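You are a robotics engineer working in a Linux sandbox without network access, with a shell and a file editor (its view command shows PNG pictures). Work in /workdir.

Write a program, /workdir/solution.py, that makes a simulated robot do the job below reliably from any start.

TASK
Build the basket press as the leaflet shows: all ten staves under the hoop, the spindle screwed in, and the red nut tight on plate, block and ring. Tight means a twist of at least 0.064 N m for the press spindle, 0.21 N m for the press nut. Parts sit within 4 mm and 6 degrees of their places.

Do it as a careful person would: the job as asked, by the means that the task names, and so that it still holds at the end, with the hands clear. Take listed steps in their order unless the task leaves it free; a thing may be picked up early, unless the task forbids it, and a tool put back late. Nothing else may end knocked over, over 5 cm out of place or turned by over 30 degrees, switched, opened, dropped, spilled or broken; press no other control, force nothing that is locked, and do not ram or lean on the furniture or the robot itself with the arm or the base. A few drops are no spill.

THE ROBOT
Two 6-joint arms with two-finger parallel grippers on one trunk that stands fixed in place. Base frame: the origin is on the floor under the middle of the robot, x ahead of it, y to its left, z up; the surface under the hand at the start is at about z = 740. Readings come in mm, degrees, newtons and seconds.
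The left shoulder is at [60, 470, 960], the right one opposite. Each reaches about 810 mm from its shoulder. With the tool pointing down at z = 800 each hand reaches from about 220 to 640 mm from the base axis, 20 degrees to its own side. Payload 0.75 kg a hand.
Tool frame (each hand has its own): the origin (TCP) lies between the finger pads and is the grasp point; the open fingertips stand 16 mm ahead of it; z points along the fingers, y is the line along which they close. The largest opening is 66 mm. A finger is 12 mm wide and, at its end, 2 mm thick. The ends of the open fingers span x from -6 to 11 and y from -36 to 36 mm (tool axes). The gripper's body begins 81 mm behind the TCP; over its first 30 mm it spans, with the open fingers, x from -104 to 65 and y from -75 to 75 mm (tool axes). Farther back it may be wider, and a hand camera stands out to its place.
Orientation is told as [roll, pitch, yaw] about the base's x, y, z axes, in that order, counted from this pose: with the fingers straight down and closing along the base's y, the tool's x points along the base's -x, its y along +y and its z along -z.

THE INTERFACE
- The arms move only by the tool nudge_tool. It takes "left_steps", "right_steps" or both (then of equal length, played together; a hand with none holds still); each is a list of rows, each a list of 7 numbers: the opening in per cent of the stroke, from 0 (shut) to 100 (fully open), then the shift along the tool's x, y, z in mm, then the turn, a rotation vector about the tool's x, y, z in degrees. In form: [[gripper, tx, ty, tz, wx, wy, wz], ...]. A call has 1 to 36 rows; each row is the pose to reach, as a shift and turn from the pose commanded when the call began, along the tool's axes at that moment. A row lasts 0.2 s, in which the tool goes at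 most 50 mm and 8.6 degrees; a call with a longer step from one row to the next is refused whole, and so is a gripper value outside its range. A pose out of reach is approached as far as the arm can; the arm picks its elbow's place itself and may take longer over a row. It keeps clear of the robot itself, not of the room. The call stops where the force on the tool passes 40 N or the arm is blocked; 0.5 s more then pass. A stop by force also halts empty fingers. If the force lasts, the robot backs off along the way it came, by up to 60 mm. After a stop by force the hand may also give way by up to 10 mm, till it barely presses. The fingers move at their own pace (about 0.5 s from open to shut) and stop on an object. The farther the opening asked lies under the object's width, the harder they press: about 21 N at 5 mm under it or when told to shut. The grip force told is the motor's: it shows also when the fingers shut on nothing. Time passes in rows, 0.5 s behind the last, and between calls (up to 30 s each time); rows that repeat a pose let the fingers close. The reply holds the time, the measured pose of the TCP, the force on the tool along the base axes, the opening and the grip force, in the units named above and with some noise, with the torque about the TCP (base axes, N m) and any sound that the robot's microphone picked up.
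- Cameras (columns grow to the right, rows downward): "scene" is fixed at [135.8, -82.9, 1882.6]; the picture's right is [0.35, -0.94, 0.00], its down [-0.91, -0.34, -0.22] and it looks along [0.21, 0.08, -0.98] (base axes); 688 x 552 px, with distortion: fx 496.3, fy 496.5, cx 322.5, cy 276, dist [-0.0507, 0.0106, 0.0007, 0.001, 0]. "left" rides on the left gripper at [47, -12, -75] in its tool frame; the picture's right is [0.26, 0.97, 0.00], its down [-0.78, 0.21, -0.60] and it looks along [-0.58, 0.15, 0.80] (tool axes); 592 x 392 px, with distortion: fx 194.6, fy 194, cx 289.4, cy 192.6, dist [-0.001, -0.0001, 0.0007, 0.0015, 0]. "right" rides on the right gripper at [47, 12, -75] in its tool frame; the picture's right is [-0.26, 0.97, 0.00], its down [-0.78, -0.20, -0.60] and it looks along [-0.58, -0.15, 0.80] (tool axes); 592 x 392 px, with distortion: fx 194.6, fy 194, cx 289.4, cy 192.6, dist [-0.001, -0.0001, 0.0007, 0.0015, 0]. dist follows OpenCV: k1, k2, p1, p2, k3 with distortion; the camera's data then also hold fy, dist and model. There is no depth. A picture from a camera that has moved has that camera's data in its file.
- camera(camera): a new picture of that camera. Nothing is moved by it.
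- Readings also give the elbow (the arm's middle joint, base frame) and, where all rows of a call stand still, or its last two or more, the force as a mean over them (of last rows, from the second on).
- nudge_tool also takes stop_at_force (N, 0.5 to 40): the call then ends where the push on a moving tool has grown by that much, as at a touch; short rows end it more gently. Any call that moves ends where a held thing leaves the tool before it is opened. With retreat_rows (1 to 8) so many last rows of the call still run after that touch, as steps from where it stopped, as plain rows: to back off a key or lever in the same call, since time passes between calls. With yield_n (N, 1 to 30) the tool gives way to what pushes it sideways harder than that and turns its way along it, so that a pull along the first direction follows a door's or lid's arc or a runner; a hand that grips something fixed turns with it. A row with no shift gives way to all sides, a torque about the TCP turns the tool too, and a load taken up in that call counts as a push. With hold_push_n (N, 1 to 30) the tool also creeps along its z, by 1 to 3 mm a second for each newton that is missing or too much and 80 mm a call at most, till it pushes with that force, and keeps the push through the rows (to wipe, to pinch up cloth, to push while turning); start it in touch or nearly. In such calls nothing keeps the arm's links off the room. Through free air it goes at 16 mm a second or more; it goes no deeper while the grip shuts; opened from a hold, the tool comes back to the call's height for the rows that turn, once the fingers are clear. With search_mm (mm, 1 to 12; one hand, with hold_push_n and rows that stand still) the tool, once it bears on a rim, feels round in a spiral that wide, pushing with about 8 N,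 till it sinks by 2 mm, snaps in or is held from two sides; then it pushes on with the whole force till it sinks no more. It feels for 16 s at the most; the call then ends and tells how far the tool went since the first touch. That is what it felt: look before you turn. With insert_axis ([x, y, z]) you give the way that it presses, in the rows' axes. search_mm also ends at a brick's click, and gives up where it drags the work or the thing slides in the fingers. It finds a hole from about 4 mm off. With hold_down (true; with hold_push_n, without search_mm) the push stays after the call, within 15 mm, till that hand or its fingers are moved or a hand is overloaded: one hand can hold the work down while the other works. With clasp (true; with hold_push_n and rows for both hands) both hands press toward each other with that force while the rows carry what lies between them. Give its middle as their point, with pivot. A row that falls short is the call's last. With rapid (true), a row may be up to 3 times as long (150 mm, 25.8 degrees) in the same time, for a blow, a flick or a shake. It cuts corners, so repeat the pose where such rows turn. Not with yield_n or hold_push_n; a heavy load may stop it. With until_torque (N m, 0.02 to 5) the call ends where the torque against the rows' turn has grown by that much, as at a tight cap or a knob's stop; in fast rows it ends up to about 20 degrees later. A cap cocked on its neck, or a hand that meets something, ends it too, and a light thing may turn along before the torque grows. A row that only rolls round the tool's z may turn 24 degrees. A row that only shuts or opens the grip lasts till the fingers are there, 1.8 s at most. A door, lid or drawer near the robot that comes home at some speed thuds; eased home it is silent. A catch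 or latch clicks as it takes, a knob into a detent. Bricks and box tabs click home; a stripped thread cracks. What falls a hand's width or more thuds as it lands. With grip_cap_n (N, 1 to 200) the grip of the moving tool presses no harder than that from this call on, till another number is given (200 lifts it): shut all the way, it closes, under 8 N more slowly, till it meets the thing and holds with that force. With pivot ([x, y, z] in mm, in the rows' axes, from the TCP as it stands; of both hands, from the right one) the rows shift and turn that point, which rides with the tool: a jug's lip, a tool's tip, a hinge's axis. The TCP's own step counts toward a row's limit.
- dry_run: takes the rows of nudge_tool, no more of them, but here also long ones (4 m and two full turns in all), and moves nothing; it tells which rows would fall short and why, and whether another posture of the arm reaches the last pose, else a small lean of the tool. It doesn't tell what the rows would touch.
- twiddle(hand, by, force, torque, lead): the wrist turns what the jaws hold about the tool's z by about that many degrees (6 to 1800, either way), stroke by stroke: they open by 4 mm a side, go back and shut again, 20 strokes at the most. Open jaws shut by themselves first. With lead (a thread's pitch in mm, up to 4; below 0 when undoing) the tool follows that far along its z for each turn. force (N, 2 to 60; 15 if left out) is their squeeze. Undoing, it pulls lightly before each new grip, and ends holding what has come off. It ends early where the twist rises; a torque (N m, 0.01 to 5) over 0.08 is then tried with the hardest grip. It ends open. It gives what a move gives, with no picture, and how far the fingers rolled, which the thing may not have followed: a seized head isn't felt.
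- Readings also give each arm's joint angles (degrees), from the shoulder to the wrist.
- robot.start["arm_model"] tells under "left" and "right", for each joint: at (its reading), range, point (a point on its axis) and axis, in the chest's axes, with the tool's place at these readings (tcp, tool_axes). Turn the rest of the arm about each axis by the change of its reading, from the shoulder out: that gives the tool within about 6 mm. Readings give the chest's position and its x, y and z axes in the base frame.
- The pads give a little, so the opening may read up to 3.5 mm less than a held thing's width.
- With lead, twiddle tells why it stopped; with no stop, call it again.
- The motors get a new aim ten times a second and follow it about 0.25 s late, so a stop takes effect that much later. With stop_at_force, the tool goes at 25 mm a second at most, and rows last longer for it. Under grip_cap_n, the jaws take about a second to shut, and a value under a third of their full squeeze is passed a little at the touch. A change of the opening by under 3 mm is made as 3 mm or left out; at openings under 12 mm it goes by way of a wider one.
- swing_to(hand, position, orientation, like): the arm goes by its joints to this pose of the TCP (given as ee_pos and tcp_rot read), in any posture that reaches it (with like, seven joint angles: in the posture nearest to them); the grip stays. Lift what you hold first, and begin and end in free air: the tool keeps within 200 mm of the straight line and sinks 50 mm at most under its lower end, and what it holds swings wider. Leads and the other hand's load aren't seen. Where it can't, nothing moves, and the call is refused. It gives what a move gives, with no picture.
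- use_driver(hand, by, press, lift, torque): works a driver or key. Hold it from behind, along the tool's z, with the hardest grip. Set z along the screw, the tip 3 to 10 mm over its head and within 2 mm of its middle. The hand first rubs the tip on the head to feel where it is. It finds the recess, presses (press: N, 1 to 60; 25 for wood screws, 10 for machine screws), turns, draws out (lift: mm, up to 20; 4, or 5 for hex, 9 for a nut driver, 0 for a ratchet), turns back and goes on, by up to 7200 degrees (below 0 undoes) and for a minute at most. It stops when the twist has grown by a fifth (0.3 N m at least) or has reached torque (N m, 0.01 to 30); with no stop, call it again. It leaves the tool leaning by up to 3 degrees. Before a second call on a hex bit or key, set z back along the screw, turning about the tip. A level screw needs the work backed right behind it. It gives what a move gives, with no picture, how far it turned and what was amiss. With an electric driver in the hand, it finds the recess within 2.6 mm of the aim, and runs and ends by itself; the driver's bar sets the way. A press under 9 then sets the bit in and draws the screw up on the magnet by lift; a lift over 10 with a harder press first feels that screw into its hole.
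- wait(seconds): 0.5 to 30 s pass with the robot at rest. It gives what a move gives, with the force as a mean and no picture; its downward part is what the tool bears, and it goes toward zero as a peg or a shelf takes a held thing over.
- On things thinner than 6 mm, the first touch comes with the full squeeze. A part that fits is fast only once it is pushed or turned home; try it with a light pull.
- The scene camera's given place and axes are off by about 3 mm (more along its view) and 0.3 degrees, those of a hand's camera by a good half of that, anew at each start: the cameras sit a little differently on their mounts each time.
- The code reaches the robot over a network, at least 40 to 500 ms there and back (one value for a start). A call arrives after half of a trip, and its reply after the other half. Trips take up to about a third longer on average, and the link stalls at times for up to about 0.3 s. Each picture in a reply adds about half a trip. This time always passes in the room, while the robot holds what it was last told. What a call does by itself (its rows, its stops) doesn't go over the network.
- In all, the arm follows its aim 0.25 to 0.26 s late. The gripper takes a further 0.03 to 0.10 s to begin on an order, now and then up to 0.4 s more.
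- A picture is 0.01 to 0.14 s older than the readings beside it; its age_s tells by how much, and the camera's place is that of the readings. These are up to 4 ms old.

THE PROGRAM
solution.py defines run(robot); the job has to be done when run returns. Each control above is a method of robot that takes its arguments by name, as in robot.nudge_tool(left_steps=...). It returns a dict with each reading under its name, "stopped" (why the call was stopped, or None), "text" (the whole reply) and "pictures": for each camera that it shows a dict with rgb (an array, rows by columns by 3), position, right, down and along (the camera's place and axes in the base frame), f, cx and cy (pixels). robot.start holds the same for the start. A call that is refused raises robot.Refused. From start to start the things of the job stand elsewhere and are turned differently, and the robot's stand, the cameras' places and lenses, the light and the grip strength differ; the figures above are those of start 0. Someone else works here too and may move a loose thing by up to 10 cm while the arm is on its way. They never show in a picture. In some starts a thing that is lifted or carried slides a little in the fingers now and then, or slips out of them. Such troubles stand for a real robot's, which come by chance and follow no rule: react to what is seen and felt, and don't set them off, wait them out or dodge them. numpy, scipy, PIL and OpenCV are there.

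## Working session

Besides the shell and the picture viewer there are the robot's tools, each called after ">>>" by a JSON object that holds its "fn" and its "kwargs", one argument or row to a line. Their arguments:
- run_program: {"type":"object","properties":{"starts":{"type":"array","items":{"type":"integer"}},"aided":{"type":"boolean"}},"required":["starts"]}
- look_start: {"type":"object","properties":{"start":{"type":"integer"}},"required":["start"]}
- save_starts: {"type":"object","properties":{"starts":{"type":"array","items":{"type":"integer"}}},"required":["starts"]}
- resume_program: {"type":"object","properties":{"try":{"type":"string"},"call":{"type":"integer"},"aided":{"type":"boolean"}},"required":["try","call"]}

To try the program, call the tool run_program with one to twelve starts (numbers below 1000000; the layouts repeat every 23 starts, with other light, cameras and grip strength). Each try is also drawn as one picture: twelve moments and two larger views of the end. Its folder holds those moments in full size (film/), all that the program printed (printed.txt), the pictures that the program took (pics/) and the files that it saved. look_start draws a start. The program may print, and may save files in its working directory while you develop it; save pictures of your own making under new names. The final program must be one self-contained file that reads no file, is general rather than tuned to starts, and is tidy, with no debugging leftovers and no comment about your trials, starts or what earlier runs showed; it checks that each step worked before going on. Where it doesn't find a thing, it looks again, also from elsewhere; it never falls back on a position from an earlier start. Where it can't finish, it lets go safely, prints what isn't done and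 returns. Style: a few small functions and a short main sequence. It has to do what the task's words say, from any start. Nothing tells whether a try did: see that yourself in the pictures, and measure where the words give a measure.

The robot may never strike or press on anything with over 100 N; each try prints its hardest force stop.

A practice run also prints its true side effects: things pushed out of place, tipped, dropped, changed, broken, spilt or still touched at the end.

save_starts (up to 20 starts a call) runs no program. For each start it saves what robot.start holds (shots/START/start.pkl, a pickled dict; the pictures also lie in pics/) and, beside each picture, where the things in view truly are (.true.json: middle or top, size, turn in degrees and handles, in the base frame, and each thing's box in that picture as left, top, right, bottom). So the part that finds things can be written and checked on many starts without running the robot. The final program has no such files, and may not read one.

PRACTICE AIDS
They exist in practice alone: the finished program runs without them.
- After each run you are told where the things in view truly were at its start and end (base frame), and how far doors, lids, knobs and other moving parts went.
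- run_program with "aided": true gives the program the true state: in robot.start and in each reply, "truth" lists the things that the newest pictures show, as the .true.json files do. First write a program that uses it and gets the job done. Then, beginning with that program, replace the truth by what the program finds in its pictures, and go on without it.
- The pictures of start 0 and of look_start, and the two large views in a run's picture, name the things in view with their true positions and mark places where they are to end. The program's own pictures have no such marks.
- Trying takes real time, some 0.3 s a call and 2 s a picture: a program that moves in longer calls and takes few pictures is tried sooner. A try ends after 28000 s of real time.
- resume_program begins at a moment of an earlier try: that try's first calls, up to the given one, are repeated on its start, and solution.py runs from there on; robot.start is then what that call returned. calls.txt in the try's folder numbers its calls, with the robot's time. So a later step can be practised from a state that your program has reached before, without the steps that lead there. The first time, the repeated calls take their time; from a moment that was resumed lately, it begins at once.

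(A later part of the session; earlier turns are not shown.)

```bash
cd /workdir && cat src/c_vision.py
```

```text
# ---------------------------------------------------------------- what is known, and how well

def adjoint(T):
    """Turns a small motion given in the frame T into one about the base's origin."""
    R = T[:3, :3]
    return np.block([[R, np.cross(T[:3, 3], R.T).T], [np.zeros((3, 3)), R]])


class Belief:
    """Mean and covariance of all the small errors."""

    def __init__(self):
        self.x, self.P = np.zeros(0), np.zeros((0, 0))

    def add(self, size):
        self.x, self.P = np.pad(self.x, (0, size)), np.pad(self.P, (0, size))
        return np.arange(len(self.x) - size, len(self.x))

    def fade(self, index, sigma, keep=0.):
        """Keeps only that share of what was known of these errors."""
        self.x[index] *= keep
        self.P[index] *= keep
        self.P[:, index] *= keep
        self.P[index, index] += (1 - keep ** 2) * np.square(sigma)


class Frame:
    """A pose that is known up to a small error, alone or riding on a parent."""

    def __init__(self, belief):
        self.belief, self.index = belief, belief.add(6)
        self.parent = self.pivot = self.rest = None

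    def put(self, T, sigma, parent=None, pivot=None):
        """Sets the pose within the parent; sigma (mm, degrees) counts in the frame pivot."""
        self.parent, self.pivot = parent, T if pivot is None else pivot
        self.rest = inv(self.pivot) @ T
        self.belief.fade(self.index, np.r_[sigma[:3], radians(sigma[3:])])

    def local(self):
        return self.pivot @ twist(self.belief.x[self.index]) @ self.rest

    def pose(self):
        return self.parent.pose() @ self.local() if self.parent else self.local()

    def motion(self):
        """How this frame moves with each error."""
        M = self.parent.motion() if self.parent else np.zeros((6, len(self.belief.x)))
        M[:, self.index] += adjoint(self.pose() @ inv(self.rest))
        return M


class Thing(Frame):
    def __init__(self, belief, kind):
        super().__init__(belief)
        self.kind, self.body = kind, BODIES[kind]


class Linkage:
    """Where a hand truly is: joints have offsets, bend under load and have play."""
    SIGMA = radians([.4, .5, .6, 1.2, 2, 1.5, .2, .3, 8, 8, 25, .4, .4, .4])
    STRAY = np.r_[.5, .5, .5, radians([.25, .25, .3])]

    def __init__(self, belief, side, q):
        self.belief, self.side, self.q = belief, side, q
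        self.index, self.stray = belief.add(14), belief.add(6)
        belief.fade(self.index, self.SIGMA)
        belief.fade(self.stray, self.STRAY)

    def note(self, q):
        self.belief.fade(self.stray, self.STRAY, np.exp(-norm(q - self.q) / .8))
        self.q = q

    def basis(self, q):
        load = gravity_load(self.side, q)
        return np.c_[np.eye(6), np.diag(load)[:, 1:], np.diag(np.tanh(load / [1, 1, 1, .01, .01, .004]))[:, 3:]]

    def pose(self, q=None):
        q, x = self.q if q is None else q, self.belief.x
        wrist = pose(p=(0, 0, -HAND_LENGTH))
        return fk(self.side, q + self.basis(q) @ x[self.index]) @ wrist @ twist(x[self.stray]) @ inv(wrist)

    def motion(self):
        M = np.zeros((6, len(self.belief.x)))
        M[:, self.index] = jacobian(self.side, self.q, np.zeros(3)) @ self.basis(self.q)
        M[:, self.stray] = adjoint(self.pose() @ pose(p=(0, 0, -HAND_LENGTH)))
        return M

    def solve(self, T):
        """The joint readings at which the tool truly stands at T, or None."""
        q = ik(self.side, T @ inv(self.pose()) @ fk(self.side, self.q))
        q = ik(self.side, T) if q is None else q
        for _ in range(2):
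            if q is not None:
                q = ik(self.side, T @ inv(self.pose(q)) @ fk(self.side, q))
        return q if q is not None and (q > JOINT_LOW).all() and (q < JOINT_HIGH).all() else None


# ---------------------------------------------------------------- pictures

def camera_pose(picture):
    axes = np.array([picture['right'], picture['down'], picture['along']]).T
    return pose(Rotation.from_matrix(axes).as_matrix(), picture['position'])


Fit = namedtuple('Fit', 'share count surprise uv normal offset found owner')


class View:
    """One picture, with the frame of its camera and a list of what may hide things."""

    def __init__(self, picture, camera, occluders):
        self.picture, self.camera, self.occluders = picture, camera, occluders
        self.image = cv2.GaussianBlur(picture['rgb'].astype(np.float32), (0, 0), .6)

    def project(self, points, C):
        p, local = self.picture, tf(inv(C), points)
        x, y = (local[..., i] / np.maximum(local[..., 2], 1.) for i in (0, 1))
        k1, k2, p1, p2, _ = p['dist']
        r = np.minimum(x * x + y * y, 4)
        radial = 1 + k1 * r + k2 * r * r
        return np.stack([p['f'] * (x * radial + 2 * p1 * x * y + p2 * (r + 2 * x * x)) + p['cx'],
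                         p['fy'] * (y * radial + p1 * (r + 2 * y * y) + 2 * p2 * x * y) + p['cy']], -1)

    def inside(self, uv):
        return ((uv > 3) & (uv < np.array(self.image.shape[1::-1]) - 4)).all(-1)

    def sample(self, uv, image=None):
        maps = uv.reshape(len(uv), -1, 2).astype(np.float32)
        image = self.image if image is None else image
        return cv2.remap(image, maps, None, cv2.INTER_CUBIC, borderMode=cv2.BORDER_REPLICATE).reshape(*uv.shape[:-1], -1)

    def pieces(self, body, T, C, length=7):
        """Short pieces of the edges that the body doesn't hide itself: three points each, in its frame."""
        eye, out = tf(inv(T), C[:3, 3]), []
        for line in (np.asarray(line) for solid in body.solids for line in solid.edges(eye)):
            n = int(np.clip(norm(np.diff(self.project(tf(T, line), C), axis=0), axis=1).sum() / length + .5, 1, 48))
            at = (np.arange(n)[:, None] + [.22, .5, .78]) / n * (len(line) - 1)
            out.append(np.stack([np.interp(at, range(len(line)), line[:, i]) for i in range(3)], -1))
        out = np.vstack(out)
        return out[~np.any([s.hides(eye, out[:, 1], -.6) for s in body.solids], axis=0)]

    def in_sight(self, points, C, skip=()):
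        eye, seen = C[:3, 3], self.inside(self.project(points, C))
        for body, T, owner in self.occluders():
            ray, to = points - eye, tf(T, body.middle) - eye
            along = (ray @ to / (ray * ray).sum(1)).clip(0, 1)
            near = seen & (norm(along[:, None] * ray - to, axis=1) < body.radius + 2)
            if owner not in skip and near.any():
                pad = .8 if isinstance(owner, Linkage) else -.3
                hidden = [s.hides(tf(inv(T), eye), tf(inv(T), points[near]), pad) for s in body.solids]
                seen[near] = ~np.any(hidden, axis=0)
        return seen

    def edgelets(self, things):
        """Pixels, normals, sensitivity to every error, scale (px per mm) and owner of the visible pieces."""
        C, moved, out = self.camera.pose(), self.camera.motion(), []
        for k, thing in enumerate(things):
            T = thing.pose()
            points = tf(T, self.pieces(thing.body, T, C))
            uv = self.project(points, C)
            keep = self.in_sight(points[:, 1], C, [thing]) & (norm(uv[:, 2] - uv[:, 0], axis=1) > 1)
            middle, uv = points[keep, 1], uv[keep]
            normal = (uv[:, 2] - uv[:, 0])[:, ::-1] * [1, -1]
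            normal /= norm(normal, axis=1, keepdims=True)
            pull = ((self.project(middle[:, None] + .01 * np.eye(3), C) - uv[:, 1:2]) * normal[:, None]).sum(2) / .01
            H = np.c_[pull, np.cross(middle, pull)] @ (thing.motion() - moved)
            out.append((uv, normal, H, norm(pull, axis=1), np.full(len(uv), k)))
        return [np.concatenate(column) for column in zip(*out)]

    def contrast(self, uv, normal, reach):
        """Offsets across each piece, and the colour step there as a multiple of the least that counts."""
        s = np.arange(-reach - .5, reach + .6, .5)
        colour = self.sample(uv[:, :, None] + s[:, None] * normal[:, None, None]).mean(1)
        return s[1:-1], norm(colour[:, 2:] - colour[:, :-2], axis=2) / (3 + .025 * colour[:, 1:-1].mean(2))

    def search(self, uv, normal, A, rng):
        """The errors, in units of sigma, under which the most pieces fall on edges."""
        power, V = np.linalg.eigh(A.T @ A / len(A))
        wide = power > .06
        if not wide.any():
            return np.zeros(A.shape[1])
        B, V = A @ V[:, wide], V[:, wide].T
        reach = int(np.clip(3.5 * np.percentile(norm(B, axis=1), 90), 3, 40))
        step = self.contrast(uv, normal, reach)[1]
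        step = step / (step + 2.5)
        step = (step - cv2.blur(step, (17, 1))).astype(np.float32)
        rows, pixel = np.arange(len(A)), 1 / np.sqrt(power[wide])
        swarm = np.r_[np.zeros((1, len(V))), rng.normal(size=(2500, len(V))) * 1.3]
        for blur, kept in ((1.2, 60), (1, 30), (.7, 15), (.4, 8), (.2, 1)):
            at = np.rint(2 * (swarm @ B.T + reach)).astype(int).clip(0, 4 * reach)
            score = cv2.GaussianBlur(step, (11, 1), 2 * blur)[rows, at].sum(1) - .2 * (swarm ** 2).sum(1)
            best = swarm[np.argsort(-score)[:kept]]
            jitter = np.minimum(pixel * 1.2 * blur, .5)
            swarm = np.r_[best, best[rng.integers(kept, size=700)] + rng.normal(size=(700, len(V))) * jitter]
        return best[0] @ V

    def peaks(self, uv, normal):
        """For each piece the offset and strength of the nearest edge."""
        s, step = self.contrast(uv, normal, 3)
        before, here, after = step[:, :-2], step[:, 1:-1], step[:, 2:]
        merit = np.where((here >= before) & (here > after), np.sqrt(here) * np.exp(-s[1:-1] ** 2 / 3), 0)
        rows, i = np.arange(len(uv)), merit.argmax(1)
        a, b, c = before[rows, i], here[rows, i], after[rows, i]
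        return s[i + 1] + (.25 * (c - a) / np.maximum(2 * b - a - c, 1e-6)).clip(-.3, .3), b * (merit[rows, i] > 0)

    def fit(self, things, least=.45, commit=True):
        """Fits the things' edges. Returns the share of them found, and learns from them if that is enough."""
        belief = self.camera.belief
        start, rng = belief.x.copy(), np.random.default_rng(0)
        uv, normal, H, scale, owner = self.edgelets(things)
        if len(uv) < 6:
            return None
        used = np.flatnonzero(abs(H).max(0) > 1e-6)
        values, vectors = np.linalg.eigh(belief.P[np.ix_(used, used)] * np.outer(*[abs(H[:, used]).max(0)] * 2))
        vectors, values = vectors[:, values > 1e-6], values[values > 1e-6]
        root = belief.P[:, used] @ (abs(H[:, used]).max(0)[:, None] * vectors / np.sqrt(values))
        z = self.search(uv, normal, H @ root, rng)
        for _ in range(3):
            belief.x = start + root @ z
            uv, normal, H, scale, owner = self.edgelets(things)
            if len(uv) < 6:
                belief.x = start
                return None
            offset, strength = self.peaks(uv, normal)
            A, left, spread = H @ root, offset, np.hypot(.3, .2 * scale)
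            wanted = offset + A @ z
            for _ in range(4):
                weight = strength ** 2 / (strength ** 2 + 3) / (1 + (left / (1.5 * spread)) ** 2) ** 2 / (1.5 * spread) ** 2
                information = np.eye(len(z)) + A.T @ (weight[:, None] * A)
                z = np.linalg.solve(information, A.T @ (weight * wanted))
                left = wanted - A @ z
        found = (strength > 1) & (abs(left) < 2 * spread)
        self.last = Fit(found.mean(), found.sum(), norm(z), uv[:, 1], normal, offset, found, owner)
        belief.x = start
        if found.mean() >= least and commit:
            belief.x = start + root @ z
            belief.P = belief.P - root @ (np.eye(len(z)) - np.linalg.inv(information)) @ root.T
        return found.mean()
```

```bash
cd /workdir && cat src/d_robot.py src/e_plan.py
```

```text
# ---------------------------------------------------------------- the robot

OPEN = 66.


class Trouble(Exception):
    """A step did not go as planned."""


def sag(side, q):
    """How far each joint hangs off its command, and the half width of its friction band around that."""
    middle = radians(gravity_load(side, q) * [0, .79, .52, 4.3, 3.3, 8])
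    return middle, radians([.16, .27, .38, .18, .3, .18]) + [0, .5 * abs(middle[1]), 0, 0, 0, 0]


class Arm:
    """Commands one arm so that its soft joints come to rest at the readings that are wanted."""

    def __init__(self, cell, side):
        self.cell, self.side, self.held, self.opening = cell, side, None, OPEN
        start = cell.robot.start
        self.link = Linkage(cell.belief, side, np.zeros(6))
        self.read(start)
        self.mount = inv(self.told(start)) @ camera_pose(start['pictures'][side])
        self.camera = Frame(cell.belief)
        self.camera.put(self.mount, (1, 1, 1.5, .12, .12, .12), self.link)
        self.guess_aim()

    @property
    def q(self):
        return self.link.q

    def told(self, reply):
        turn = Rotation.from_euler('xyz', reply[self.side + '_tcp_rot'], degrees=True)
        return pose(turn.as_matrix() @ DOWNWARD, reply[self.side + '_ee_pos'])

    def read(self, reply):
        """Takes in the readings; the tool's pose sharpens the rounded joint angles."""
        q = radians(np.delete(reply[self.side + '_joint angles'], 2)) * JOINT_SIGN[self.side]
        T, F = self.told(reply), fk(self.side, q)
        weight = np.r_[[1 / 130] * 3, 1, 1, 1]
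        A, miss = jacobian(self.side, q) * weight[:, None], np.r_[T[:3, 3] - F[:3, 3], rotvec(T[:3, :3] @ F[:3, :3].T)]
        self.link.note(q + np.linalg.solve(A.T @ A + np.eye(6), A.T @ (miss * weight)))
        self.width = reply[self.side + '_gripper_width']

    def guess_aim(self):
        self.aim, self.play = self.q - sag(self.side, self.q)[0], np.zeros(6)

    def send(self, poses, **options):
        for i in range(0, len(poses), 36):
            rows = [inv(fk(self.side, self.aim)) @ T for T in poses[i:i + 36]]
            rows = [[self.opening / OPEN * 100, *T[:3, 3].tolist(), *np.degrees(rotvec(T[:3, :3])).round(5).tolist()]
                    for T in rows]
            stopped = self.cell.call('nudge_tool', **{self.side + '_steps': rows}, **options)
            aim = ik(self.side, poses[i + len(rows) - 1])
            if stopped or aim is None:
                self.guess_aim()
                raise Trouble(f'the {self.side} arm stopped: {stopped or "out of reach"}')
            self.aim = aim

    def grip(self, opening, **options):
        self.opening = min(opening, OPEN)
        self.send([fk(self.side, self.aim)] * 3, **options)

    def swing(self, q):
        """Goes through free air, straight in the joints."""
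        middle, band = sag(self.side, q)
        aim = q - middle + np.sign(q - self.q) * band
        T = fk(self.side, aim)
        try:
            stopped = self.cell.call(
                'swing_to', hand=self.side, position=T[:3, 3].tolist(),
                orientation=Rotation.from_matrix(T[:3, :3] @ DOWNWARD).as_euler('xyz', degrees=True).tolist(),
                like=np.insert(np.degrees(aim * JOINT_SIGN[self.side]), 2, 0).tolist())
        except self.cell.robot.Refused:
            return self.follow(np.linspace(self.q, q, int(abs(q - self.q).sum() / .06) + 2)[1:])
        if stopped:
            self.guess_aim()
            raise Trouble(f'the {self.side} arm stopped: {stopped}')
        self.aim, self.play = aim, np.clip(aim + middle - self.q, -band, band)

    def follow(self, path, **options):
        """Passes these joint readings, each joint led by its friction in the way that it moves."""
        before, play, poses = self.q, self.play, [fk(self.side, self.aim)]
        for last, q in zip([before, *path], path):
            middle, band = sag(self.side, q)
            play = np.clip(play + 10 * (q - last), -band, band)
            A, B = poses[-1], fk(self.side, q - middle + play)
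            n = int(max(norm(B[:3, 3] - A[:3, 3]) / 45, norm(rotvec(A[:3, :3].T @ B[:3, :3])) / .14)) + 1
            poses += [blend(A, B, (i + 1) / n) for i in range(n)]
        self.send(poses[1:], **options)
        self.play = np.where(abs(self.q - before) > .008, play, np.clip(self.aim + middle - self.q, -band, band))

    def slide(self, point, moves):
        """Moves a point that rides with the hand by small shifts (each counted from here), without turning the command."""
        before, aim, play, rng = self.q, self.aim, self.play, np.random.default_rng(0)
        effect = jacobian(self.side, before, point)[:3]
        cause, band = np.linalg.inv(jacobian(self.side, aim))[:, :3], sag(self.side, before)[1]
        poses, gone = [fk(self.side, aim)], np.zeros(3)
        for move in moves:
            best = want = move - gone
            for spread in (6, 3, 1.5, .7, .3, .1):
                shifts = np.r_[[best, 0 * best], best + rng.normal(size=(300, 3)) * spread]
                led = shifts @ cause.T + play
                result = (led - np.clip(led, -band, band)) @ effect.T
                i = ((((result - want) * [1, 1, .4]) ** 2).sum(1) + .002 * ((shifts - want) ** 2).sum(1)).argmin()
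                best = shifts[i]
            gone, play = gone + result[i], np.clip(led[i], -band, band)
            poses.append(shifted(poses[-1], best))
        self.send(poses[1:])
        moved, led = self.q - before, self.aim - aim
        self.play = np.where((abs(moved) > .0015) & (moved * led > 0), np.sign(moved) * band,
                             np.clip(self.play + led - moved, -band, band))

    def bodies(self):
        return arm_bodies(self.side, self.q, self.width, self.link.pose())


class Cell:
    """The robot, the things on its table, and what is known about them."""

    def __init__(self, robot):
        self.robot, self.belief, self.things = robot, Belief(), []
        self.arms = [Arm(self, side) for side in SHOULDER]
        self.overhead = Frame(self.belief)
        self.overhead.put(camera_pose(robot.start['pictures']['scene']), (2.5, 2.5, 5, .25, .25, .25))

    def other(self, arm):
        return self.arms[arm is self.arms[0]]

    def call(self, tool, **arguments):
        reply = getattr(self.robot, tool)(**arguments)
        for arm in self.arms:
            arm.read(reply)
        return reply['stopped']

    def view(self, arm=None):
        """A new picture from that arm's camera, or from the scene camera."""
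        name = arm.side if arm else 'scene'
        picture = self.robot.camera(camera=name)['pictures'][name]
        if arm:
            q = ik(arm.side, camera_pose(picture) @ inv(arm.mount))
            arm.link.note(q if q is not None and abs(q - arm.q).max() < .1 else arm.q)
        return View(picture, arm.camera if arm else self.overhead, lambda: self.occluders(arm))

    def occluders(self, viewer):
        found = [(thing.body, thing.pose(), thing) for thing in self.things]
        for arm in self.arms:
            found += [(body, T, arm.link) for body, T in arm.bodies()[:1 if arm is viewer else None]]
        return found
# ---------------------------------------------------------------- free space

ROOMY = 18.                       # the gap kept while swinging


class Space:
    """What one arm has to keep clear of, as things stand now."""

    def __init__(self, cell, arm, with_other=True):
        self.arm, other = arm, cell.other(arm)
        solids = [(t.body, t.pose(), 0) for t in cell.things if t is not arm.held] + [(b, T, 0) for b, T in cell.fences]
        solids += [(b, T, 12) for b, T in other.bodies() if with_other]
        self.solids = [(b, inv(T), tf(T, b.cloud), pad) for b, T, pad in solids]
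        self.centres = np.array([tf(T, b.middle) for b, T, _ in solids])
        self.radii = np.array([b.radius + pad for b, _, pad in solids])

    def gap(self, q, opening, load=None):
        """The least gap, up to ROOMY, at these readings; load is a (body, pose in the hand)."""
        tool, gap = self.arm.link.pose(q), ROOMY
        for body, T in arm_bodies(self.arm.side, q, opening, tool) + ([(load[0], tool @ load[1])] if load else []):
            cloud, back = tf(T, body.cloud), inv(T)
            gap = min(gap, cloud[:, 2].min() - TABLE)
            for i in np.flatnonzero(norm(self.centres - tf(T, body.middle), axis=1) < self.radii + body.radius + gap):
                other, to_other, points, pad = self.solids[i]
                gap = min(other.distance(tf(to_other, cloud), gap + pad), body.distance(tf(back, points), gap + pad)) - pad
        return gap

    def way_out(self, T, opening, load=None, shortest=24):
        """The straight shift that takes the hand from T into the open with most room to spare, or None."""
        q = self.arm.link.solve(T)
        if q is None:
            return None
        floor, home = min(self.gap(q, opening, load) - .7, 4), heading(SHOULDER[self.arm.side] - T[:3, 3])
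        ways = [UP, -T[:3, 2]] + [rot(2, home + radians(a)) @ rot(1, radians(t)) @ UP
                                  for t, a in product((25, 55, 80), (0, 50, -50, 100, -100, 180))]
        best, least = None, np.inf
        for k, way in enumerate(ways):
            cost = 60. * (k > 1)
            for length in (6, 12, 24, 36, 50, 65, 80, 100, 120, 145):
                q = self.arm.link.solve(shifted(T, length * way))
                gap = -np.inf if q is None else self.gap(q, opening, load)
                cost += (ROOMY - gap) ** 2 + 10
                if gap < floor or cost > least:
                    break
                if gap >= ROOMY - 2 and length >= shortest:
                    best, least = length * way, cost
                    break
        return best

    def passable(self, a, b, opening, load, floor):
        steps = int(abs(b - a) @ [600, 600, 500, 200, 300, 110] / 22) + 2
        return all(self.gap(q, opening, load) >= floor for q in np.linspace(a, b, steps)[1:-1])

    def route(self, a, b, opening, load=None):
        """Stops between which the arm can swing from a to b, or None."""
        floor = min(self.gap(a, opening, load), self.gap(b, opening, load), ROOMY) - 3
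        raised = np.array([0, -1., 0, 0, 0, 0])
        routes = [[a + i * raised] * (i > 0) + [b + j * raised] * (j > 0) + [b]
                  for i, j in sorted(product((0, .15, .35), repeat=2), key=sum)]
        for stops in routes + [stops[:-2] + [REST[self.arm.side]] + stops[-2:] for stops in routes[::-1]]:
            if all(self.passable(p, q, opening, load, floor) for p, q in pairwise([a] + stops)):
                return stops
        return None


REST = {side: ik(side, pose(leaning(0, 0), (270, y, 1090))) for side, y in (('left', 400), ('right', -400))}

# ---------------------------------------------------------------- grips

Grip = namedtuple('Grip', 'tool width spread cost')


def pinch(azimuth, tilt, low, level, y=0.):
    """Tool pose whose finger ends reach down to low and lie squarely on the part's axis at the height level."""
    slope, rise, R = np.tan(abs(tilt)) + 1e-6, level - low, leaning(azimuth, tilt)
    behind, ahead = min(rise * slope, 14), np.clip(min(rise / slope, 14 / cos(tilt) - rise * slope), 0, 14)
    forward = np.copysign(1, tilt) * np.array([cos(azimuth), sin(azimuth), 0])
    return pose(R, (0, y, low) - forward * (ahead - behind) / 2 - R @ (PAD[int(tilt >= 0)], 0, TIP))


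def family(width, spread, low, level, cost=0., azimuth=0., y=0., tilts=range(-60, 71, 10)):
    """Grips that differ in tilt; a positive tilt keeps the camera under the fingers, where it sees the part."""
    return [Grip(pinch(azimuth, radians(t), low, level, y), width, spread, cost + ((t - 20) / 25) ** 2 + 2 * (t < 0))
            for t in tilts]


GRIPS = {
    'stave': (family(10, 20, 78, 89) + family(10, 20, 86, 93, 1)
              + family(28, 35, 80, 90, 1, pi / 2) + family(28, 35, 87, 93, 1.5, pi / 2)),
    'hoop': [g for y in (60.3, -60.3) for g in family(16, 26, 3, 15, y=y, tilts=range(-60, 71, 15))],
    'spindle': family(14, 30, 112, 128, tilts=range(0, 81, 10)),
    'plate': family(40, 56, 62, 75) + family(40, 56, 73, 81, 1),
    'block': family(52, OPEN, 5, 13),
    'ring': family(36, 50, 3, 7),
    'nut': family(30, 44, 5, 14),
}


def turns(count):
    return [flat(0, 0, 0, 2 * pi * i / count) for i in range(count)]


def strain(q):
    """How awkward a posture is: elbow nearly straight, wrist nearly straight, or a joint near its stop."""
    near = np.maximum(radians(20) - np.minimum(q - JOINT_LOW, JOINT_HIGH - q), 0)
    return (near ** 2).sum() / radians(10) ** 2 + (q[3] / radians(70)) ** 2


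def cramp(gap):
    return np.inf if gap < 1.2 else (max(0, 7 - gap) / 2) ** 2
```

>>> {"fn": "run_program", "kwargs": {
  "starts": [12,13,14,15,16,17,18,19,20,21,22],
  "aided": true
}}

```text
start 12: the program ran to its end; ended at 25 s after 21 calls; force stops 0; side effects: none; picture: runs/029_start12/film.png
truly, at the start (base frame, mm): oak stave middle [484.0, 328.0, 800.0], turned -89.0 degrees; oak stave middle [485.0, 286.0, 800.0], turned -89.0 degrees; oak stave middle [486.0, 244.0, 800.0], turned -89.0 degrees; oak stave middle [487.0, 202.0, 800.0], turned -89.0 degrees; oak stave middle [488.0, 160.0, 800.0], turned -89.0 degrees; oak stave middle [564.0, 330.0, 800.0], turned -89.0 degrees; oak stave middle [565.0, 288.0, 800.0], turned -89.0 degrees; oak stave middle [566.0, 246.0, 800.0], turned -89.0 degrees; oak stave middle [567.0, 204.0, 800.0], turned -89.0 degrees; oak stave middle [568.0, 162.0, 800.0], turned -89.0 degrees; basket hoop middle [320.0, -114.0, 749.0], turned -176.0 degrees; press plate middle [552.0, -146.0, 784.0], turned 179.0 degrees; pressure block middle [688.0, -343.0, 751.0], turned -124.0 degrees; thrust ring middle [541.0, -275.0, 745.0], turned 160.0 degrees; press spindle middle [447.0, -354.0, 819.0], turned -94.0 degrees; press nut middle [368.0, 256.0, 753.0], turned 110.0 degrees
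truly, at the end (base frame, mm): oak stave middle [484.0, 328.0, 800.0], turned -89.0 degrees; oak stave middle [485.0, 286.0, 800.0], turned -89.0 degrees; oak stave middle [486.0, 244.0, 800.0], turned -89.0 degrees; oak stave middle [487.0, 202.0, 800.0], turned -89.0 degrees; oak stave middle [488.0, 160.0, 800.0], turned -89.0 degrees; oak stave middle [564.0, 330.0, 800.0], turned -89.0 degrees; oak stave middle [565.0, 288.0, 800.0], turned -89.0 degrees; oak stave middle [566.0, 246.0, 800.0], turned -89.0 degrees; oak stave middle [567.0, 204.0, 800.0], turned -89.0 degrees; oak stave middle [568.0, 162.0, 800.0], turned -89.0 degrees; basket hoop middle [320.0, -114.0, 749.0], turned -176.0 degrees; press plate middle [552.0, -146.0, 784.0], turned 179.0 degrees; pressure block middle [688.0, -343.0, 751.0], turned -124.0 degrees; thrust ring middle [541.0, -275.0, 745.0], turned 160.0 degrees; press spindle middle [447.0, -354.0, 819.0], turned -94.0 degrees; press nut middle [368.0, 256.0, 753.0], turned 110.0 degrees

start 13: the program ran to its end; ended at 27 s after 21 calls; force stops 0; side effects: none; picture: runs/029_start13/film.png
truly, at the start (base frame, mm): oak stave middle [544.0, 390.0, 800.0], turned -97.0 degrees; oak stave middle [538.0, 348.0, 800.0], turned -97.0 degrees; oak stave middle [533.0, 307.0, 800.0], turned -97.0 degrees; oak stave middle [527.0, 265.0, 800.0], turned -97.0 degrees; oak stave middle [522.0, 223.0, 800.0], turned -97.0 degrees; oak stave middle [623.0, 380.0, 800.0], turned -97.0 degrees; oak stave middle [618.0, 338.0, 800.0], turned -97.0 degrees; oak stave middle [612.0, 296.0, 800.0], turned -97.0 degrees; oak stave middle [607.0, 255.0, 800.0], turned -97.0 degrees; oak stave middle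 [601.0, 213.0, 800.0], turned -97.0 degrees; basket hoop middle [396.0, -144.0, 749.0], turned -137.0 degrees; press plate middle [587.0, -142.0, 784.0], turned -71.0 degrees; pressure block middle [730.0, -329.0, 751.0], turned -62.0 degrees; thrust ring middle [409.0, -326.0, 745.0], turned 97.0 degrees; press spindle middle [514.0, -343.0, 819.0], turned -115.0 degrees; press nut middle [402.0, 143.0, 753.0], turned -129.0 degrees
truly, at the end (base frame, mm): oak stave middle [544.0, 390.0, 800.0], turned -97.0 degrees; oak stave middle [538.0, 348.0, 800.0], turned -97.0 degrees; oak stave middle [533.0, 307.0, 800.0], turned -97.0 degrees; oak stave middle [527.0, 265.0, 800.0], turned -97.0 degrees; oak stave middle [522.0, 223.0, 800.0], turned -97.0 degrees; oak stave middle [623.0, 380.0, 800.0], turned -97.0 degrees; oak stave middle [618.0, 338.0, 800.0], turned -97.0 degrees; oak stave middle [612.0, 296.0, 800.0], turned -97.0 degrees; oak stave middle [607.0, 255.0, 800.0], turned -97.0 degrees; oak stave middle [601.0, 213.0, 800.0], turned -97.0 degrees; basket hoop middle [396.0, -144.0, 749.0], turned -137.0 degrees; press plate middle [587.0, -142.0, 784.0], turned -71.0 degrees; pressure block middle [730.0, -329.0, 751.0], turned -62.0 degrees; thrust ring middle [409.0, -326.0, 745.0], turned 97.0 degrees; press spindle middle [514.0, -343.0, 819.0], turned -115.0 degrees; press nut middle [402.0, 143.0, 753.0], turned -129.0 degrees

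start 14: the program ran to its end; ended at 23 s after 21 calls; force stops 0; side effects: none; picture: runs/029_start14/film.png
truly, at the start (base frame, mm): oak stave middle [537.0, 374.0, 800.0], turned -80.0 degrees; oak stave middle [544.0, 333.0, 800.0], turned -80.0 degrees; oak stave middle [551.0, 292.0, 800.0], turned -80.0 degrees; oak stave middle [559.0, 250.0, 800.0], turned -80.0 degrees; oak stave middle [566.0, 209.0, 800.0], turned -80.0 degrees; oak stave middle [616.0, 388.0, 800.0], turned -80.0 degrees; oak stave middle [623.0, 347.0, 800.0], turned -80.0 degrees; oak stave middle [630.0, 306.0, 800.0], turned -80.0 degrees; oak stave middle [637.0, 264.0, 800.0], turned -80.0 degrees; oak stave middle [645.0, 223.0, 800.0], turned -80.0 degrees; basket hoop middle [514.0, -168.0, 749.0], turned -95.0 degrees; press plate middle [374.0, 71.0, 784.0], turned 126.0 degrees; pressure block middle [712.0, -236.0, 751.0], turned -56.0 degrees; thrust ring middle [399.0, -296.0, 745.0], turned -102.0 degrees; press spindle middle [540.0, -315.0, 819.0], turned -118.0 degrees; press nut middle [342.0, 221.0, 753.0], turned 178.0 degrees
truly, at the end (base frame, mm): oak stave middle [537.0, 374.0, 800.0], turned -80.0 degrees; oak stave middle [544.0, 333.0, 800.0], turned -80.0 degrees; oak stave middle [551.0, 292.0, 800.0], turned -80.0 degrees; oak stave middle [559.0, 250.0, 800.0], turned -80.0 degrees; oak stave middle [566.0, 209.0, 800.0], turned -80.0 degrees; oak stave middle [616.0, 388.0, 800.0], turned -80.0 degrees; oak stave middle [623.0, 347.0, 800.0], turned -80.0 degrees; oak stave middle [630.0, 306.0, 800.0], turned -80.0 degrees; oak stave middle [637.0, 264.0, 800.0], turned -80.0 degrees; oak stave middle [645.0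, 223.0, 800.0], turned -80.0 degrees; basket hoop middle [514.0, -168.0, 749.0], turned -95.0 degrees; press plate middle [374.0, 71.0, 784.0], turned 126.0 degrees; pressure block middle [712.0, -236.0, 751.0], turned -56.0 degrees; thrust ring middle [399.0, -296.0, 745.0], turned -102.0 degrees; press spindle middle [540.0, -315.0, 819.0], turned -118.0 degrees; press nut middle [342.0, 221.0, 753.0], turned 178.0 degrees

start 15: the program ran to its end; ended at 23 s after 21 calls; force stops 0; side effects: none; picture: runs/029_start15/film.png
truly, at the start (base frame, mm): oak stave middle [583.0, 257.0, 800.0], turned -116.0 degrees; oak stave middle [565.0, 219.0, 800.0], turned -116.0 degrees; oak stave middle [546.0, 182.0, 800.0], turned -116.0 degrees; oak stave middle [527.0, 144.0, 800.0], turned -116.0 degrees; oak stave middle [509.0, 106.0, 800.0], turned -116.0 degrees; oak stave middle [655.0, 221.0, 800.0], turned -116.0 degrees; oak stave middle [636.0, 184.0, 800.0], turned -116.0 degrees; oak stave middle [618.0, 146.0, 800.0], turned -116.0 degrees; oak stave middle [599.0, 109.0, 800.0], turned -116.0 degrees; oak stave middle [580.0, 71.0, 800.0], turned -116.0 degrees; basket hoop middle [395.0, -466.0, 749.0], turned -155.0 degrees; press plate middle [372.0, -26.0, 784.0], turned 69.0 degrees; pressure block middle [617.0, -263.0, 751.0], turned -53.0 degrees; thrust ring middle [539.0, -328.0, 745.0], turned -10.0 degrees; press spindle middle [589.0, -408.0, 819.0], turned -77.0 degrees; press nut middle [338.0, 134.0, 753.0], turned -27.0 degrees
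truly, at the end (base frame, mm): oak stave middle [583.0, 257.0, 800.0], turned -116.0 degrees; oak stave middle [565.0, 219.0, 800.0], turned -116.0 degrees; oak stave middle [546.0, 182.0, 800.0], turned -116.0 degrees; oak stave middle [527.0, 144.0, 800.0], turned -116.0 degrees; oak stave middle [509.0, 106.0, 800.0], turned -116.0 degrees; oak stave middle [655.0, 221.0, 800.0], turned -116.0 degrees; oak stave middle [636.0, 184.0, 800.0], turned -116.0 degrees; oak stave middle [618.0, 146.0, 800.0], turned -116.0 degrees; oak stave middle [599.0, 109.0, 800.0], turned -116.0 degrees; oak stave middle [580.0, 71.0, 800.0], turned -116.0 degrees; basket hoop middle [395.0, -466.0, 749.0], turned -155.0 degrees; press plate middle [372.0, -26.0, 784.0], turned 69.0 degrees; pressure block middle [617.0, -263.0, 751.0], turned -53.0 degrees; thrust ring middle [539.0, -328.0, 745.0], turned -10.0 degrees; press spindle middle [589.0, -408.0, 819.0], turned -77.0 degrees; press nut middle [338.0, 134.0, 753.0], turned -27.0 degrees

start 16: the program ran to its end; ended at 19 s after 21 calls; force stops 0; side effects: none; picture: runs/029_start16/film.png
truly, at the start (base frame, mm): oak stave middle [531.0, 294.0, 800.0], turned -84.0 degrees; oak stave middle [536.0, 252.0, 800.0], turned -84.0 degrees; oak stave middle [541.0, 210.0, 800.0], turned -84.0 degrees; oak stave middle [545.0, 168.0, 800.0], turned -84.0 degrees; oak stave middle [550.0, 127.0, 800.0], turned -84.0 degrees; oak stave middle [611.0, 302.0, 800.0], turned -84.0 degrees; oak stave middle [615.0, 261.0, 800.0], turned -84.0 degrees; oak stave middle [620.0, 219.0, 800.0], turned -84.0 degrees; oak stave middle [625.0, 177.0, 800.0], turned -84.0 degrees; oak stave middle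 [629.0, 136.0, 800.0], turned -84.0 degrees; basket hoop middle [349.0, -101.0, 749.0], turned -95.0 degrees; press plate middle [594.0, -206.0, 784.0], turned -31.0 degrees; pressure block middle [392.0, -308.0, 751.0], turned 25.0 degrees; thrust ring middle [691.0, -361.0, 745.0], turned 154.0 degrees; press spindle middle [590.0, -391.0, 819.0], turned -75.0 degrees; press nut middle [311.0, 94.0, 753.0], turned -74.0 degrees
truly, at the end (base frame, mm): oak stave middle [531.0, 294.0, 800.0], turned -84.0 degrees; oak stave middle [536.0, 252.0, 800.0], turned -84.0 degrees; oak stave middle [541.0, 210.0, 800.0], turned -84.0 degrees; oak stave middle [545.0, 168.0, 800.0], turned -84.0 degrees; oak stave middle [550.0, 127.0, 800.0], turned -84.0 degrees; oak stave middle [611.0, 302.0, 800.0], turned -84.0 degrees; oak stave middle [615.0, 261.0, 800.0], turned -84.0 degrees; oak stave middle [620.0, 219.0, 800.0], turned -84.0 degrees; oak stave middle [625.0, 177.0, 800.0], turned -84.0 degrees; oak stave middle [629.0, 136.0, 800.0], turned -84.0 degrees; basket hoop middle [349.0, -101.0, 749.0], turned -95.0 degrees; press plate middle [594.0, -206.0, 784.0], turned -31.0 degrees; pressure block middle [392.0, -308.0, 751.0], turned 25.0 degrees; thrust ring middle [691.0, -361.0, 745.0], turned 154.0 degrees; press spindle middle [590.0, -391.0, 819.0], turned -75.0 degrees; press nut middle [311.0, 94.0, 753.0], turned -74.0 degrees

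start 17: the program ran to its end; ended at 22 s after 21 calls; force stops 0; side effects: none; picture: runs/029_start17/film.png
truly, at the start (base frame, mm): oak stave middle [504.0, 369.0, 800.0], turned -71.0 degrees; oak stave middle [518.0, 329.0, 800.0], turned -71.0 degrees; oak stave middle [532.0, 290.0, 800.0], turned -71.0 degrees; oak stave middle [545.0, 250.0, 800.0], turned -71.0 degrees; oak stave middle [559.0, 210.0, 800.0], turned -71.0 degrees; oak stave middle [580.0, 395.0, 800.0], turned -71.0 degrees; oak stave middle [594.0, 355.0, 800.0], turned -71.0 degrees; oak stave middle [607.0, 315.0, 800.0], turned -71.0 degrees; oak stave middle [621.0, 276.0, 800.0], turned -71.0 degrees; oak stave middle [635.0, 236.0, 800.0], turned -71.0 degrees; basket hoop middle [332.0, 24.0, 749.0], turned -152.0 degrees; press plate middle [533.0, -107.0, 784.0], turned -85.0 degrees; pressure block middle [697.0, -230.0, 751.0], turned 161.0 degrees; thrust ring middle [385.0, -218.0, 745.0], turned 172.0 degrees; press spindle middle [593.0, -274.0, 819.0], turned -69.0 degrees; press nut middle [276.0, 287.0, 753.0], turned 157.0 degrees
truly, at the end (base frame, mm): oak stave middle [504.0, 369.0, 800.0], turned -71.0 degrees; oak stave middle [518.0, 329.0, 800.0], turned -71.0 degrees; oak stave middle [532.0, 290.0, 800.0], turned -71.0 degrees; oak stave middle [545.0, 250.0, 800.0], turned -71.0 degrees; oak stave middle [559.0, 210.0, 800.0], turned -71.0 degrees; oak stave middle [580.0, 395.0, 800.0], turned -71.0 degrees; oak stave middle [594.0, 355.0, 800.0], turned -71.0 degrees; oak stave middle [607.0, 315.0, 800.0], turned -71.0 degrees; oak stave middle [621.0, 276.0, 800.0], turned -71.0 degrees; oak stave middle [635.0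, 236.0, 800.0], turned -71.0 degrees; basket hoop middle [332.0, 24.0, 749.0], turned -152.0 degrees; press plate middle [533.0, -107.0, 784.0], turned -85.0 degrees; pressure block middle [697.0, -230.0, 751.0], turned 161.0 degrees; thrust ring middle [385.0, -218.0, 745.0], turned 172.0 degrees; press spindle middle [593.0, -274.0, 819.0], turned -69.0 degrees; press nut middle [276.0, 287.0, 753.0], turned 157.0 degrees

start 18: the program ran to its end; ended at 23 s after 21 calls; force stops 0; side effects: none; picture: runs/029_start18/film.png
truly, at the start (base frame, mm): oak stave middle [522.0, 377.0, 800.0], turned -109.0 degrees; oak stave middle [508.0, 338.0, 800.0], turned -109.0 degrees; oak stave middle [494.0, 298.0, 800.0], turned -109.0 degrees; oak stave middle [480.0, 258.0, 800.0], turned -109.0 degrees; oak stave middle [467.0, 219.0, 800.0], turned -109.0 degrees; oak stave middle [597.0, 351.0, 800.0], turned -109.0 degrees; oak stave middle [583.0, 311.0, 800.0], turned -109.0 degrees; oak stave middle [570.0, 272.0, 800.0], turned -109.0 degrees; oak stave middle [556.0, 232.0, 800.0], turned -109.0 degrees; oak stave middle [542.0, 192.0, 800.0], turned -109.0 degrees; basket hoop middle [471.0, -174.0, 749.0], turned -102.0 degrees; press plate middle [628.0, -88.0, 784.0], turned -112.0 degrees; pressure block middle [651.0, -329.0, 751.0], turned -165.0 degrees; thrust ring middle [386.0, -343.0, 745.0], turned -66.0 degrees; press spindle middle [549.0, -338.0, 819.0], turned -104.0 degrees; press nut middle [369.0, 7.0, 753.0], turned 180.0 degrees
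truly, at the end (base frame, mm): oak stave middle [522.0, 377.0, 800.0], turned -109.0 degrees; oak stave middle [508.0, 338.0, 800.0], turned -109.0 degrees; oak stave middle [494.0, 298.0, 800.0], turned -109.0 degrees; oak stave middle [480.0, 258.0, 800.0], turned -109.0 degrees; oak stave middle [467.0, 219.0, 800.0], turned -109.0 degrees; oak stave middle [597.0, 351.0, 800.0], turned -109.0 degrees; oak stave middle [583.0, 311.0, 800.0], turned -109.0 degrees; oak stave middle [570.0, 272.0, 800.0], turned -109.0 degrees; oak stave middle [556.0, 232.0, 800.0], turned -109.0 degrees; oak stave middle [542.0, 192.0, 800.0], turned -109.0 degrees; basket hoop middle [471.0, -174.0, 749.0], turned -102.0 degrees; press plate middle [628.0, -88.0, 784.0], turned -112.0 degrees; pressure block middle [651.0, -329.0, 751.0], turned -165.0 degrees; thrust ring middle [386.0, -343.0, 745.0], turned -66.0 degrees; press spindle middle [549.0, -338.0, 819.0], turned -104.0 degrees; press nut middle [369.0, 7.0, 753.0], turned 180.0 degrees

start 19: the program ran to its end; ended at 24 s after 21 calls; force stops 0; side effects: none; picture: runs/029_start19/film.png
truly, at the start (base frame, mm): oak stave middle [469.0, 409.0, 800.0], turned -96.0 degrees; oak stave middle [464.0, 367.0, 800.0], turned -96.0 degrees; oak stave middle [460.0, 325.0, 800.0], turned -96.0 degrees; oak stave middle [456.0, 284.0, 800.0], turned -96.0 degrees; oak stave middle [452.0, 242.0, 800.0], turned -96.0 degrees; oak stave middle [548.0, 401.0, 800.0], turned -96.0 degrees; oak stave middle [544.0, 359.0, 800.0], turned -96.0 degrees; oak stave middle [540.0, 317.0, 800.0], turned -96.0 degrees; oak stave middle [536.0, 276.0, 800.0], turned -96.0 degrees; oak stave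 middle [531.0, 234.0, 800.0], turned -96.0 degrees; basket hoop middle [369.0, -122.0, 749.0], turned -144.0 degrees; press plate middle [617.0, -148.0, 784.0], turned -70.0 degrees; pressure block middle [583.0, -320.0, 751.0], turned 83.0 degrees; thrust ring middle [302.0, -289.0, 745.0], turned 79.0 degrees; press spindle middle [449.0, -339.0, 819.0], turned -103.0 degrees; press nut middle [377.0, 52.0, 753.0], turned 19.0 degrees
truly, at the end (base frame, mm): oak stave middle [469.0, 409.0, 800.0], turned -96.0 degrees; oak stave middle [464.0, 367.0, 800.0], turned -96.0 degrees; oak stave middle [460.0, 325.0, 800.0], turned -96.0 degrees; oak stave middle [456.0, 284.0, 800.0], turned -96.0 degrees; oak stave middle [452.0, 242.0, 800.0], turned -96.0 degrees; oak stave middle [548.0, 401.0, 800.0], turned -96.0 degrees; oak stave middle [544.0, 359.0, 800.0], turned -96.0 degrees; oak stave middle [540.0, 317.0, 800.0], turned -96.0 degrees; oak stave middle [536.0, 276.0, 800.0], turned -96.0 degrees; oak stave middle [531.0, 234.0, 800.0], turned -96.0 degrees; basket hoop middle [369.0, -122.0, 749.0], turned -144.0 degrees; press plate middle [617.0, -148.0, 784.0], turned -70.0 degrees; pressure block middle [583.0, -320.0, 751.0], turned 83.0 degrees; thrust ring middle [302.0, -289.0, 745.0], turned 79.0 degrees; press spindle middle [449.0, -339.0, 819.0], turned -103.0 degrees; press nut middle [377.0, 52.0, 753.0], turned 19.0 degrees

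start 20: the program ran to its end; ended at 19 s after 21 calls; force stops 0; side effects: none; picture: runs/029_start20/film.png
truly, at the start (base frame, mm): oak stave middle [539.0, 429.0, 800.0], turned -112.0 degrees; oak stave middle [523.0, 390.0, 800.0], turned -112.0 degrees; oak stave middle [507.0, 352.0, 800.0], turned -112.0 degrees; oak stave middle [491.0, 313.0, 800.0], turned -112.0 degrees; oak stave middle [475.0, 274.0, 800.0], turned -112.0 degrees; oak stave middle [613.0, 399.0, 800.0], turned -112.0 degrees; oak stave middle [597.0, 360.0, 800.0], turned -112.0 degrees; oak stave middle [581.0, 321.0, 800.0], turned -112.0 degrees; oak stave middle [565.0, 282.0, 800.0], turned -112.0 degrees; oak stave middle [549.0, 243.0, 800.0], turned -112.0 degrees; basket hoop middle [396.0, -4.0, 749.0], turned -178.0 degrees; press plate middle [536.0, -55.0, 784.0], turned -89.0 degrees; pressure block middle [474.0, -302.0, 751.0], turned -20.0 degrees; thrust ring middle [388.0, -274.0, 745.0], turned 173.0 degrees; press spindle middle [464.0, -188.0, 819.0], turned -85.0 degrees; press nut middle [362.0, 165.0, 753.0], turned -104.0 degrees
truly, at the end (base frame, mm): oak stave middle [539.0, 429.0, 800.0], turned -112.0 degrees; oak stave middle [523.0, 390.0, 800.0], turned -112.0 degrees; oak stave middle [507.0, 352.0, 800.0], turned -112.0 degrees; oak stave middle [491.0, 313.0, 800.0], turned -112.0 degrees; oak stave middle [475.0, 274.0, 800.0], turned -112.0 degrees; oak stave middle [613.0, 399.0, 800.0], turned -112.0 degrees; oak stave middle [597.0, 360.0, 800.0], turned -112.0 degrees; oak stave middle [581.0, 321.0, 800.0], turned -112.0 degrees; oak stave middle [565.0, 282.0, 800.0], turned -112.0 degrees; oak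 stave middle [549.0, 243.0, 800.0], turned -112.0 degrees; basket hoop middle [396.0, -4.0, 749.0], turned -178.0 degrees; press plate middle [536.0, -55.0, 784.0], turned -89.0 degrees; pressure block middle [474.0, -302.0, 751.0], turned -20.0 degrees; thrust ring middle [388.0, -274.0, 745.0], turned 173.0 degrees; press spindle middle [464.0, -188.0, 819.0], turned -85.0 degrees; press nut middle [362.0, 165.0, 753.0], turned -104.0 degrees

start 21: the program ran to its end; ended at 18 s after 21 calls; force stops 0; side effects: none; picture: runs/029_start21/film.png
truly, at the start (base frame, mm): oak stave middle [455.0, 146.0, 800.0], turned -124.0 degrees; oak stave middle [432.0, 111.0, 800.0], turned -124.0 degrees; oak stave middle [409.0, 76.0, 800.0], turned -124.0 degrees; oak stave middle [386.0, 41.0, 800.0], turned -124.0 degrees; oak stave middle [362.0, 6.0, 800.0], turned -124.0 degrees; oak stave middle [522.0, 101.0, 800.0], turned -124.0 degrees; oak stave middle [499.0, 66.0, 800.0], turned -124.0 degrees; oak stave middle [475.0, 31.0, 800.0], turned -124.0 degrees; oak stave middle [452.0, -4.0, 800.0], turned -124.0 degrees; oak stave middle [429.0, -39.0, 800.0], turned -124.0 degrees; basket hoop middle [318.0, -372.0, 749.0], turned 113.0 degrees; press plate middle [555.0, -364.0, 784.0], turned 111.0 degrees; pressure block middle [764.0, -398.0, 751.0], turned -126.0 degrees; thrust ring middle [468.0, -471.0, 745.0], turned 43.0 degrees; press spindle middle [592.0, -533.0, 819.0], turned -92.0 degrees; press nut middle [329.0, -166.0, 753.0], turned -36.0 degrees
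truly, at the end (base frame, mm): oak stave middle [455.0, 146.0, 800.0], turned -124.0 degrees; oak stave middle [432.0, 111.0, 800.0], turned -124.0 degrees; oak stave middle [409.0, 76.0, 800.0], turned -124.0 degrees; oak stave middle [386.0, 41.0, 800.0], turned -124.0 degrees; oak stave middle [362.0, 6.0, 800.0], turned -124.0 degrees; oak stave middle [522.0, 101.0, 800.0], turned -124.0 degrees; oak stave middle [499.0, 66.0, 800.0], turned -124.0 degrees; oak stave middle [475.0, 31.0, 800.0], turned -124.0 degrees; oak stave middle [452.0, -4.0, 800.0], turned -124.0 degrees; oak stave middle [429.0, -39.0, 800.0], turned -124.0 degrees; basket hoop middle [318.0, -372.0, 749.0], turned 113.0 degrees; press plate middle [555.0, -364.0, 784.0], turned 111.0 degrees; pressure block middle [764.0, -398.0, 751.0], turned -126.0 degrees; thrust ring middle [468.0, -471.0, 745.0], turned 43.0 degrees; press spindle middle [592.0, -533.0, 819.0], turned -92.0 degrees; press nut middle [329.0, -166.0, 753.0], turned -36.0 degrees

start 22: the program ran to its end; ended at 20 s after 21 calls; force stops 0; side effects: none; picture: runs/029_start22/film.png
truly, at the start (base frame, mm): oak stave middle [519.0, 393.0, 800.0], turned -86.0 degrees; oak stave middle [521.0, 351.0, 800.0], turned -86.0 degrees; oak stave middle [524.0, 309.0, 800.0], turned -86.0 degrees; oak stave middle [527.0, 267.0, 800.0], turned -86.0 degrees; oak stave middle [530.0, 226.0, 800.0], turned -86.0 degrees; oak stave middle [598.0, 398.0, 800.0], turned -86.0 degrees; oak stave middle [601.0, 357.0, 800.0], turned -86.0 degrees; oak stave middle [604.0, 315.0, 800.0], turned -86.0 degrees; oak stave middle [607.0, 273.0, 800.0], turned -86.0 degrees; oak stave middle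 [609.0, 231.0, 800.0], turned -86.0 degrees; basket hoop middle [466.0, -164.0, 749.0], turned 14.0 degrees; press plate middle [645.0, -46.0, 784.0], turned -180.0 degrees; pressure block middle [320.0, -302.0, 751.0], turned -93.0 degrees; thrust ring middle [533.0, -416.0, 745.0], turned 49.0 degrees; press spindle middle [644.0, -189.0, 819.0], turned -114.0 degrees; press nut middle [401.0, 31.0, 753.0], turned -59.0 degrees
truly, at the end (base frame, mm): oak stave middle [519.0, 393.0, 800.0], turned -86.0 degrees; oak stave middle [521.0, 351.0, 800.0], turned -86.0 degrees; oak stave middle [524.0, 309.0, 800.0], turned -86.0 degrees; oak stave middle [527.0, 267.0, 800.0], turned -86.0 degrees; oak stave middle [530.0, 226.0, 800.0], turned -86.0 degrees; oak stave middle [598.0, 398.0, 800.0], turned -86.0 degrees; oak stave middle [601.0, 357.0, 800.0], turned -86.0 degrees; oak stave middle [604.0, 315.0, 800.0], turned -86.0 degrees; oak stave middle [607.0, 273.0, 800.0], turned -86.0 degrees; oak stave middle [609.0, 231.0, 800.0], turned -86.0 degrees; basket hoop middle [466.0, -164.0, 749.0], turned 14.0 degrees; press plate middle [645.0, -46.0, 784.0], turned -180.0 degrees; pressure block middle [320.0, -302.0, 751.0], turned -93.0 degrees; thrust ring middle [533.0, -416.0, 745.0], turned 49.0 degrees; press spindle middle [644.0, -189.0, 819.0], turned -114.0 degrees; press nut middle [401.0, 31.0, 753.0], turned -59.0 degrees
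```

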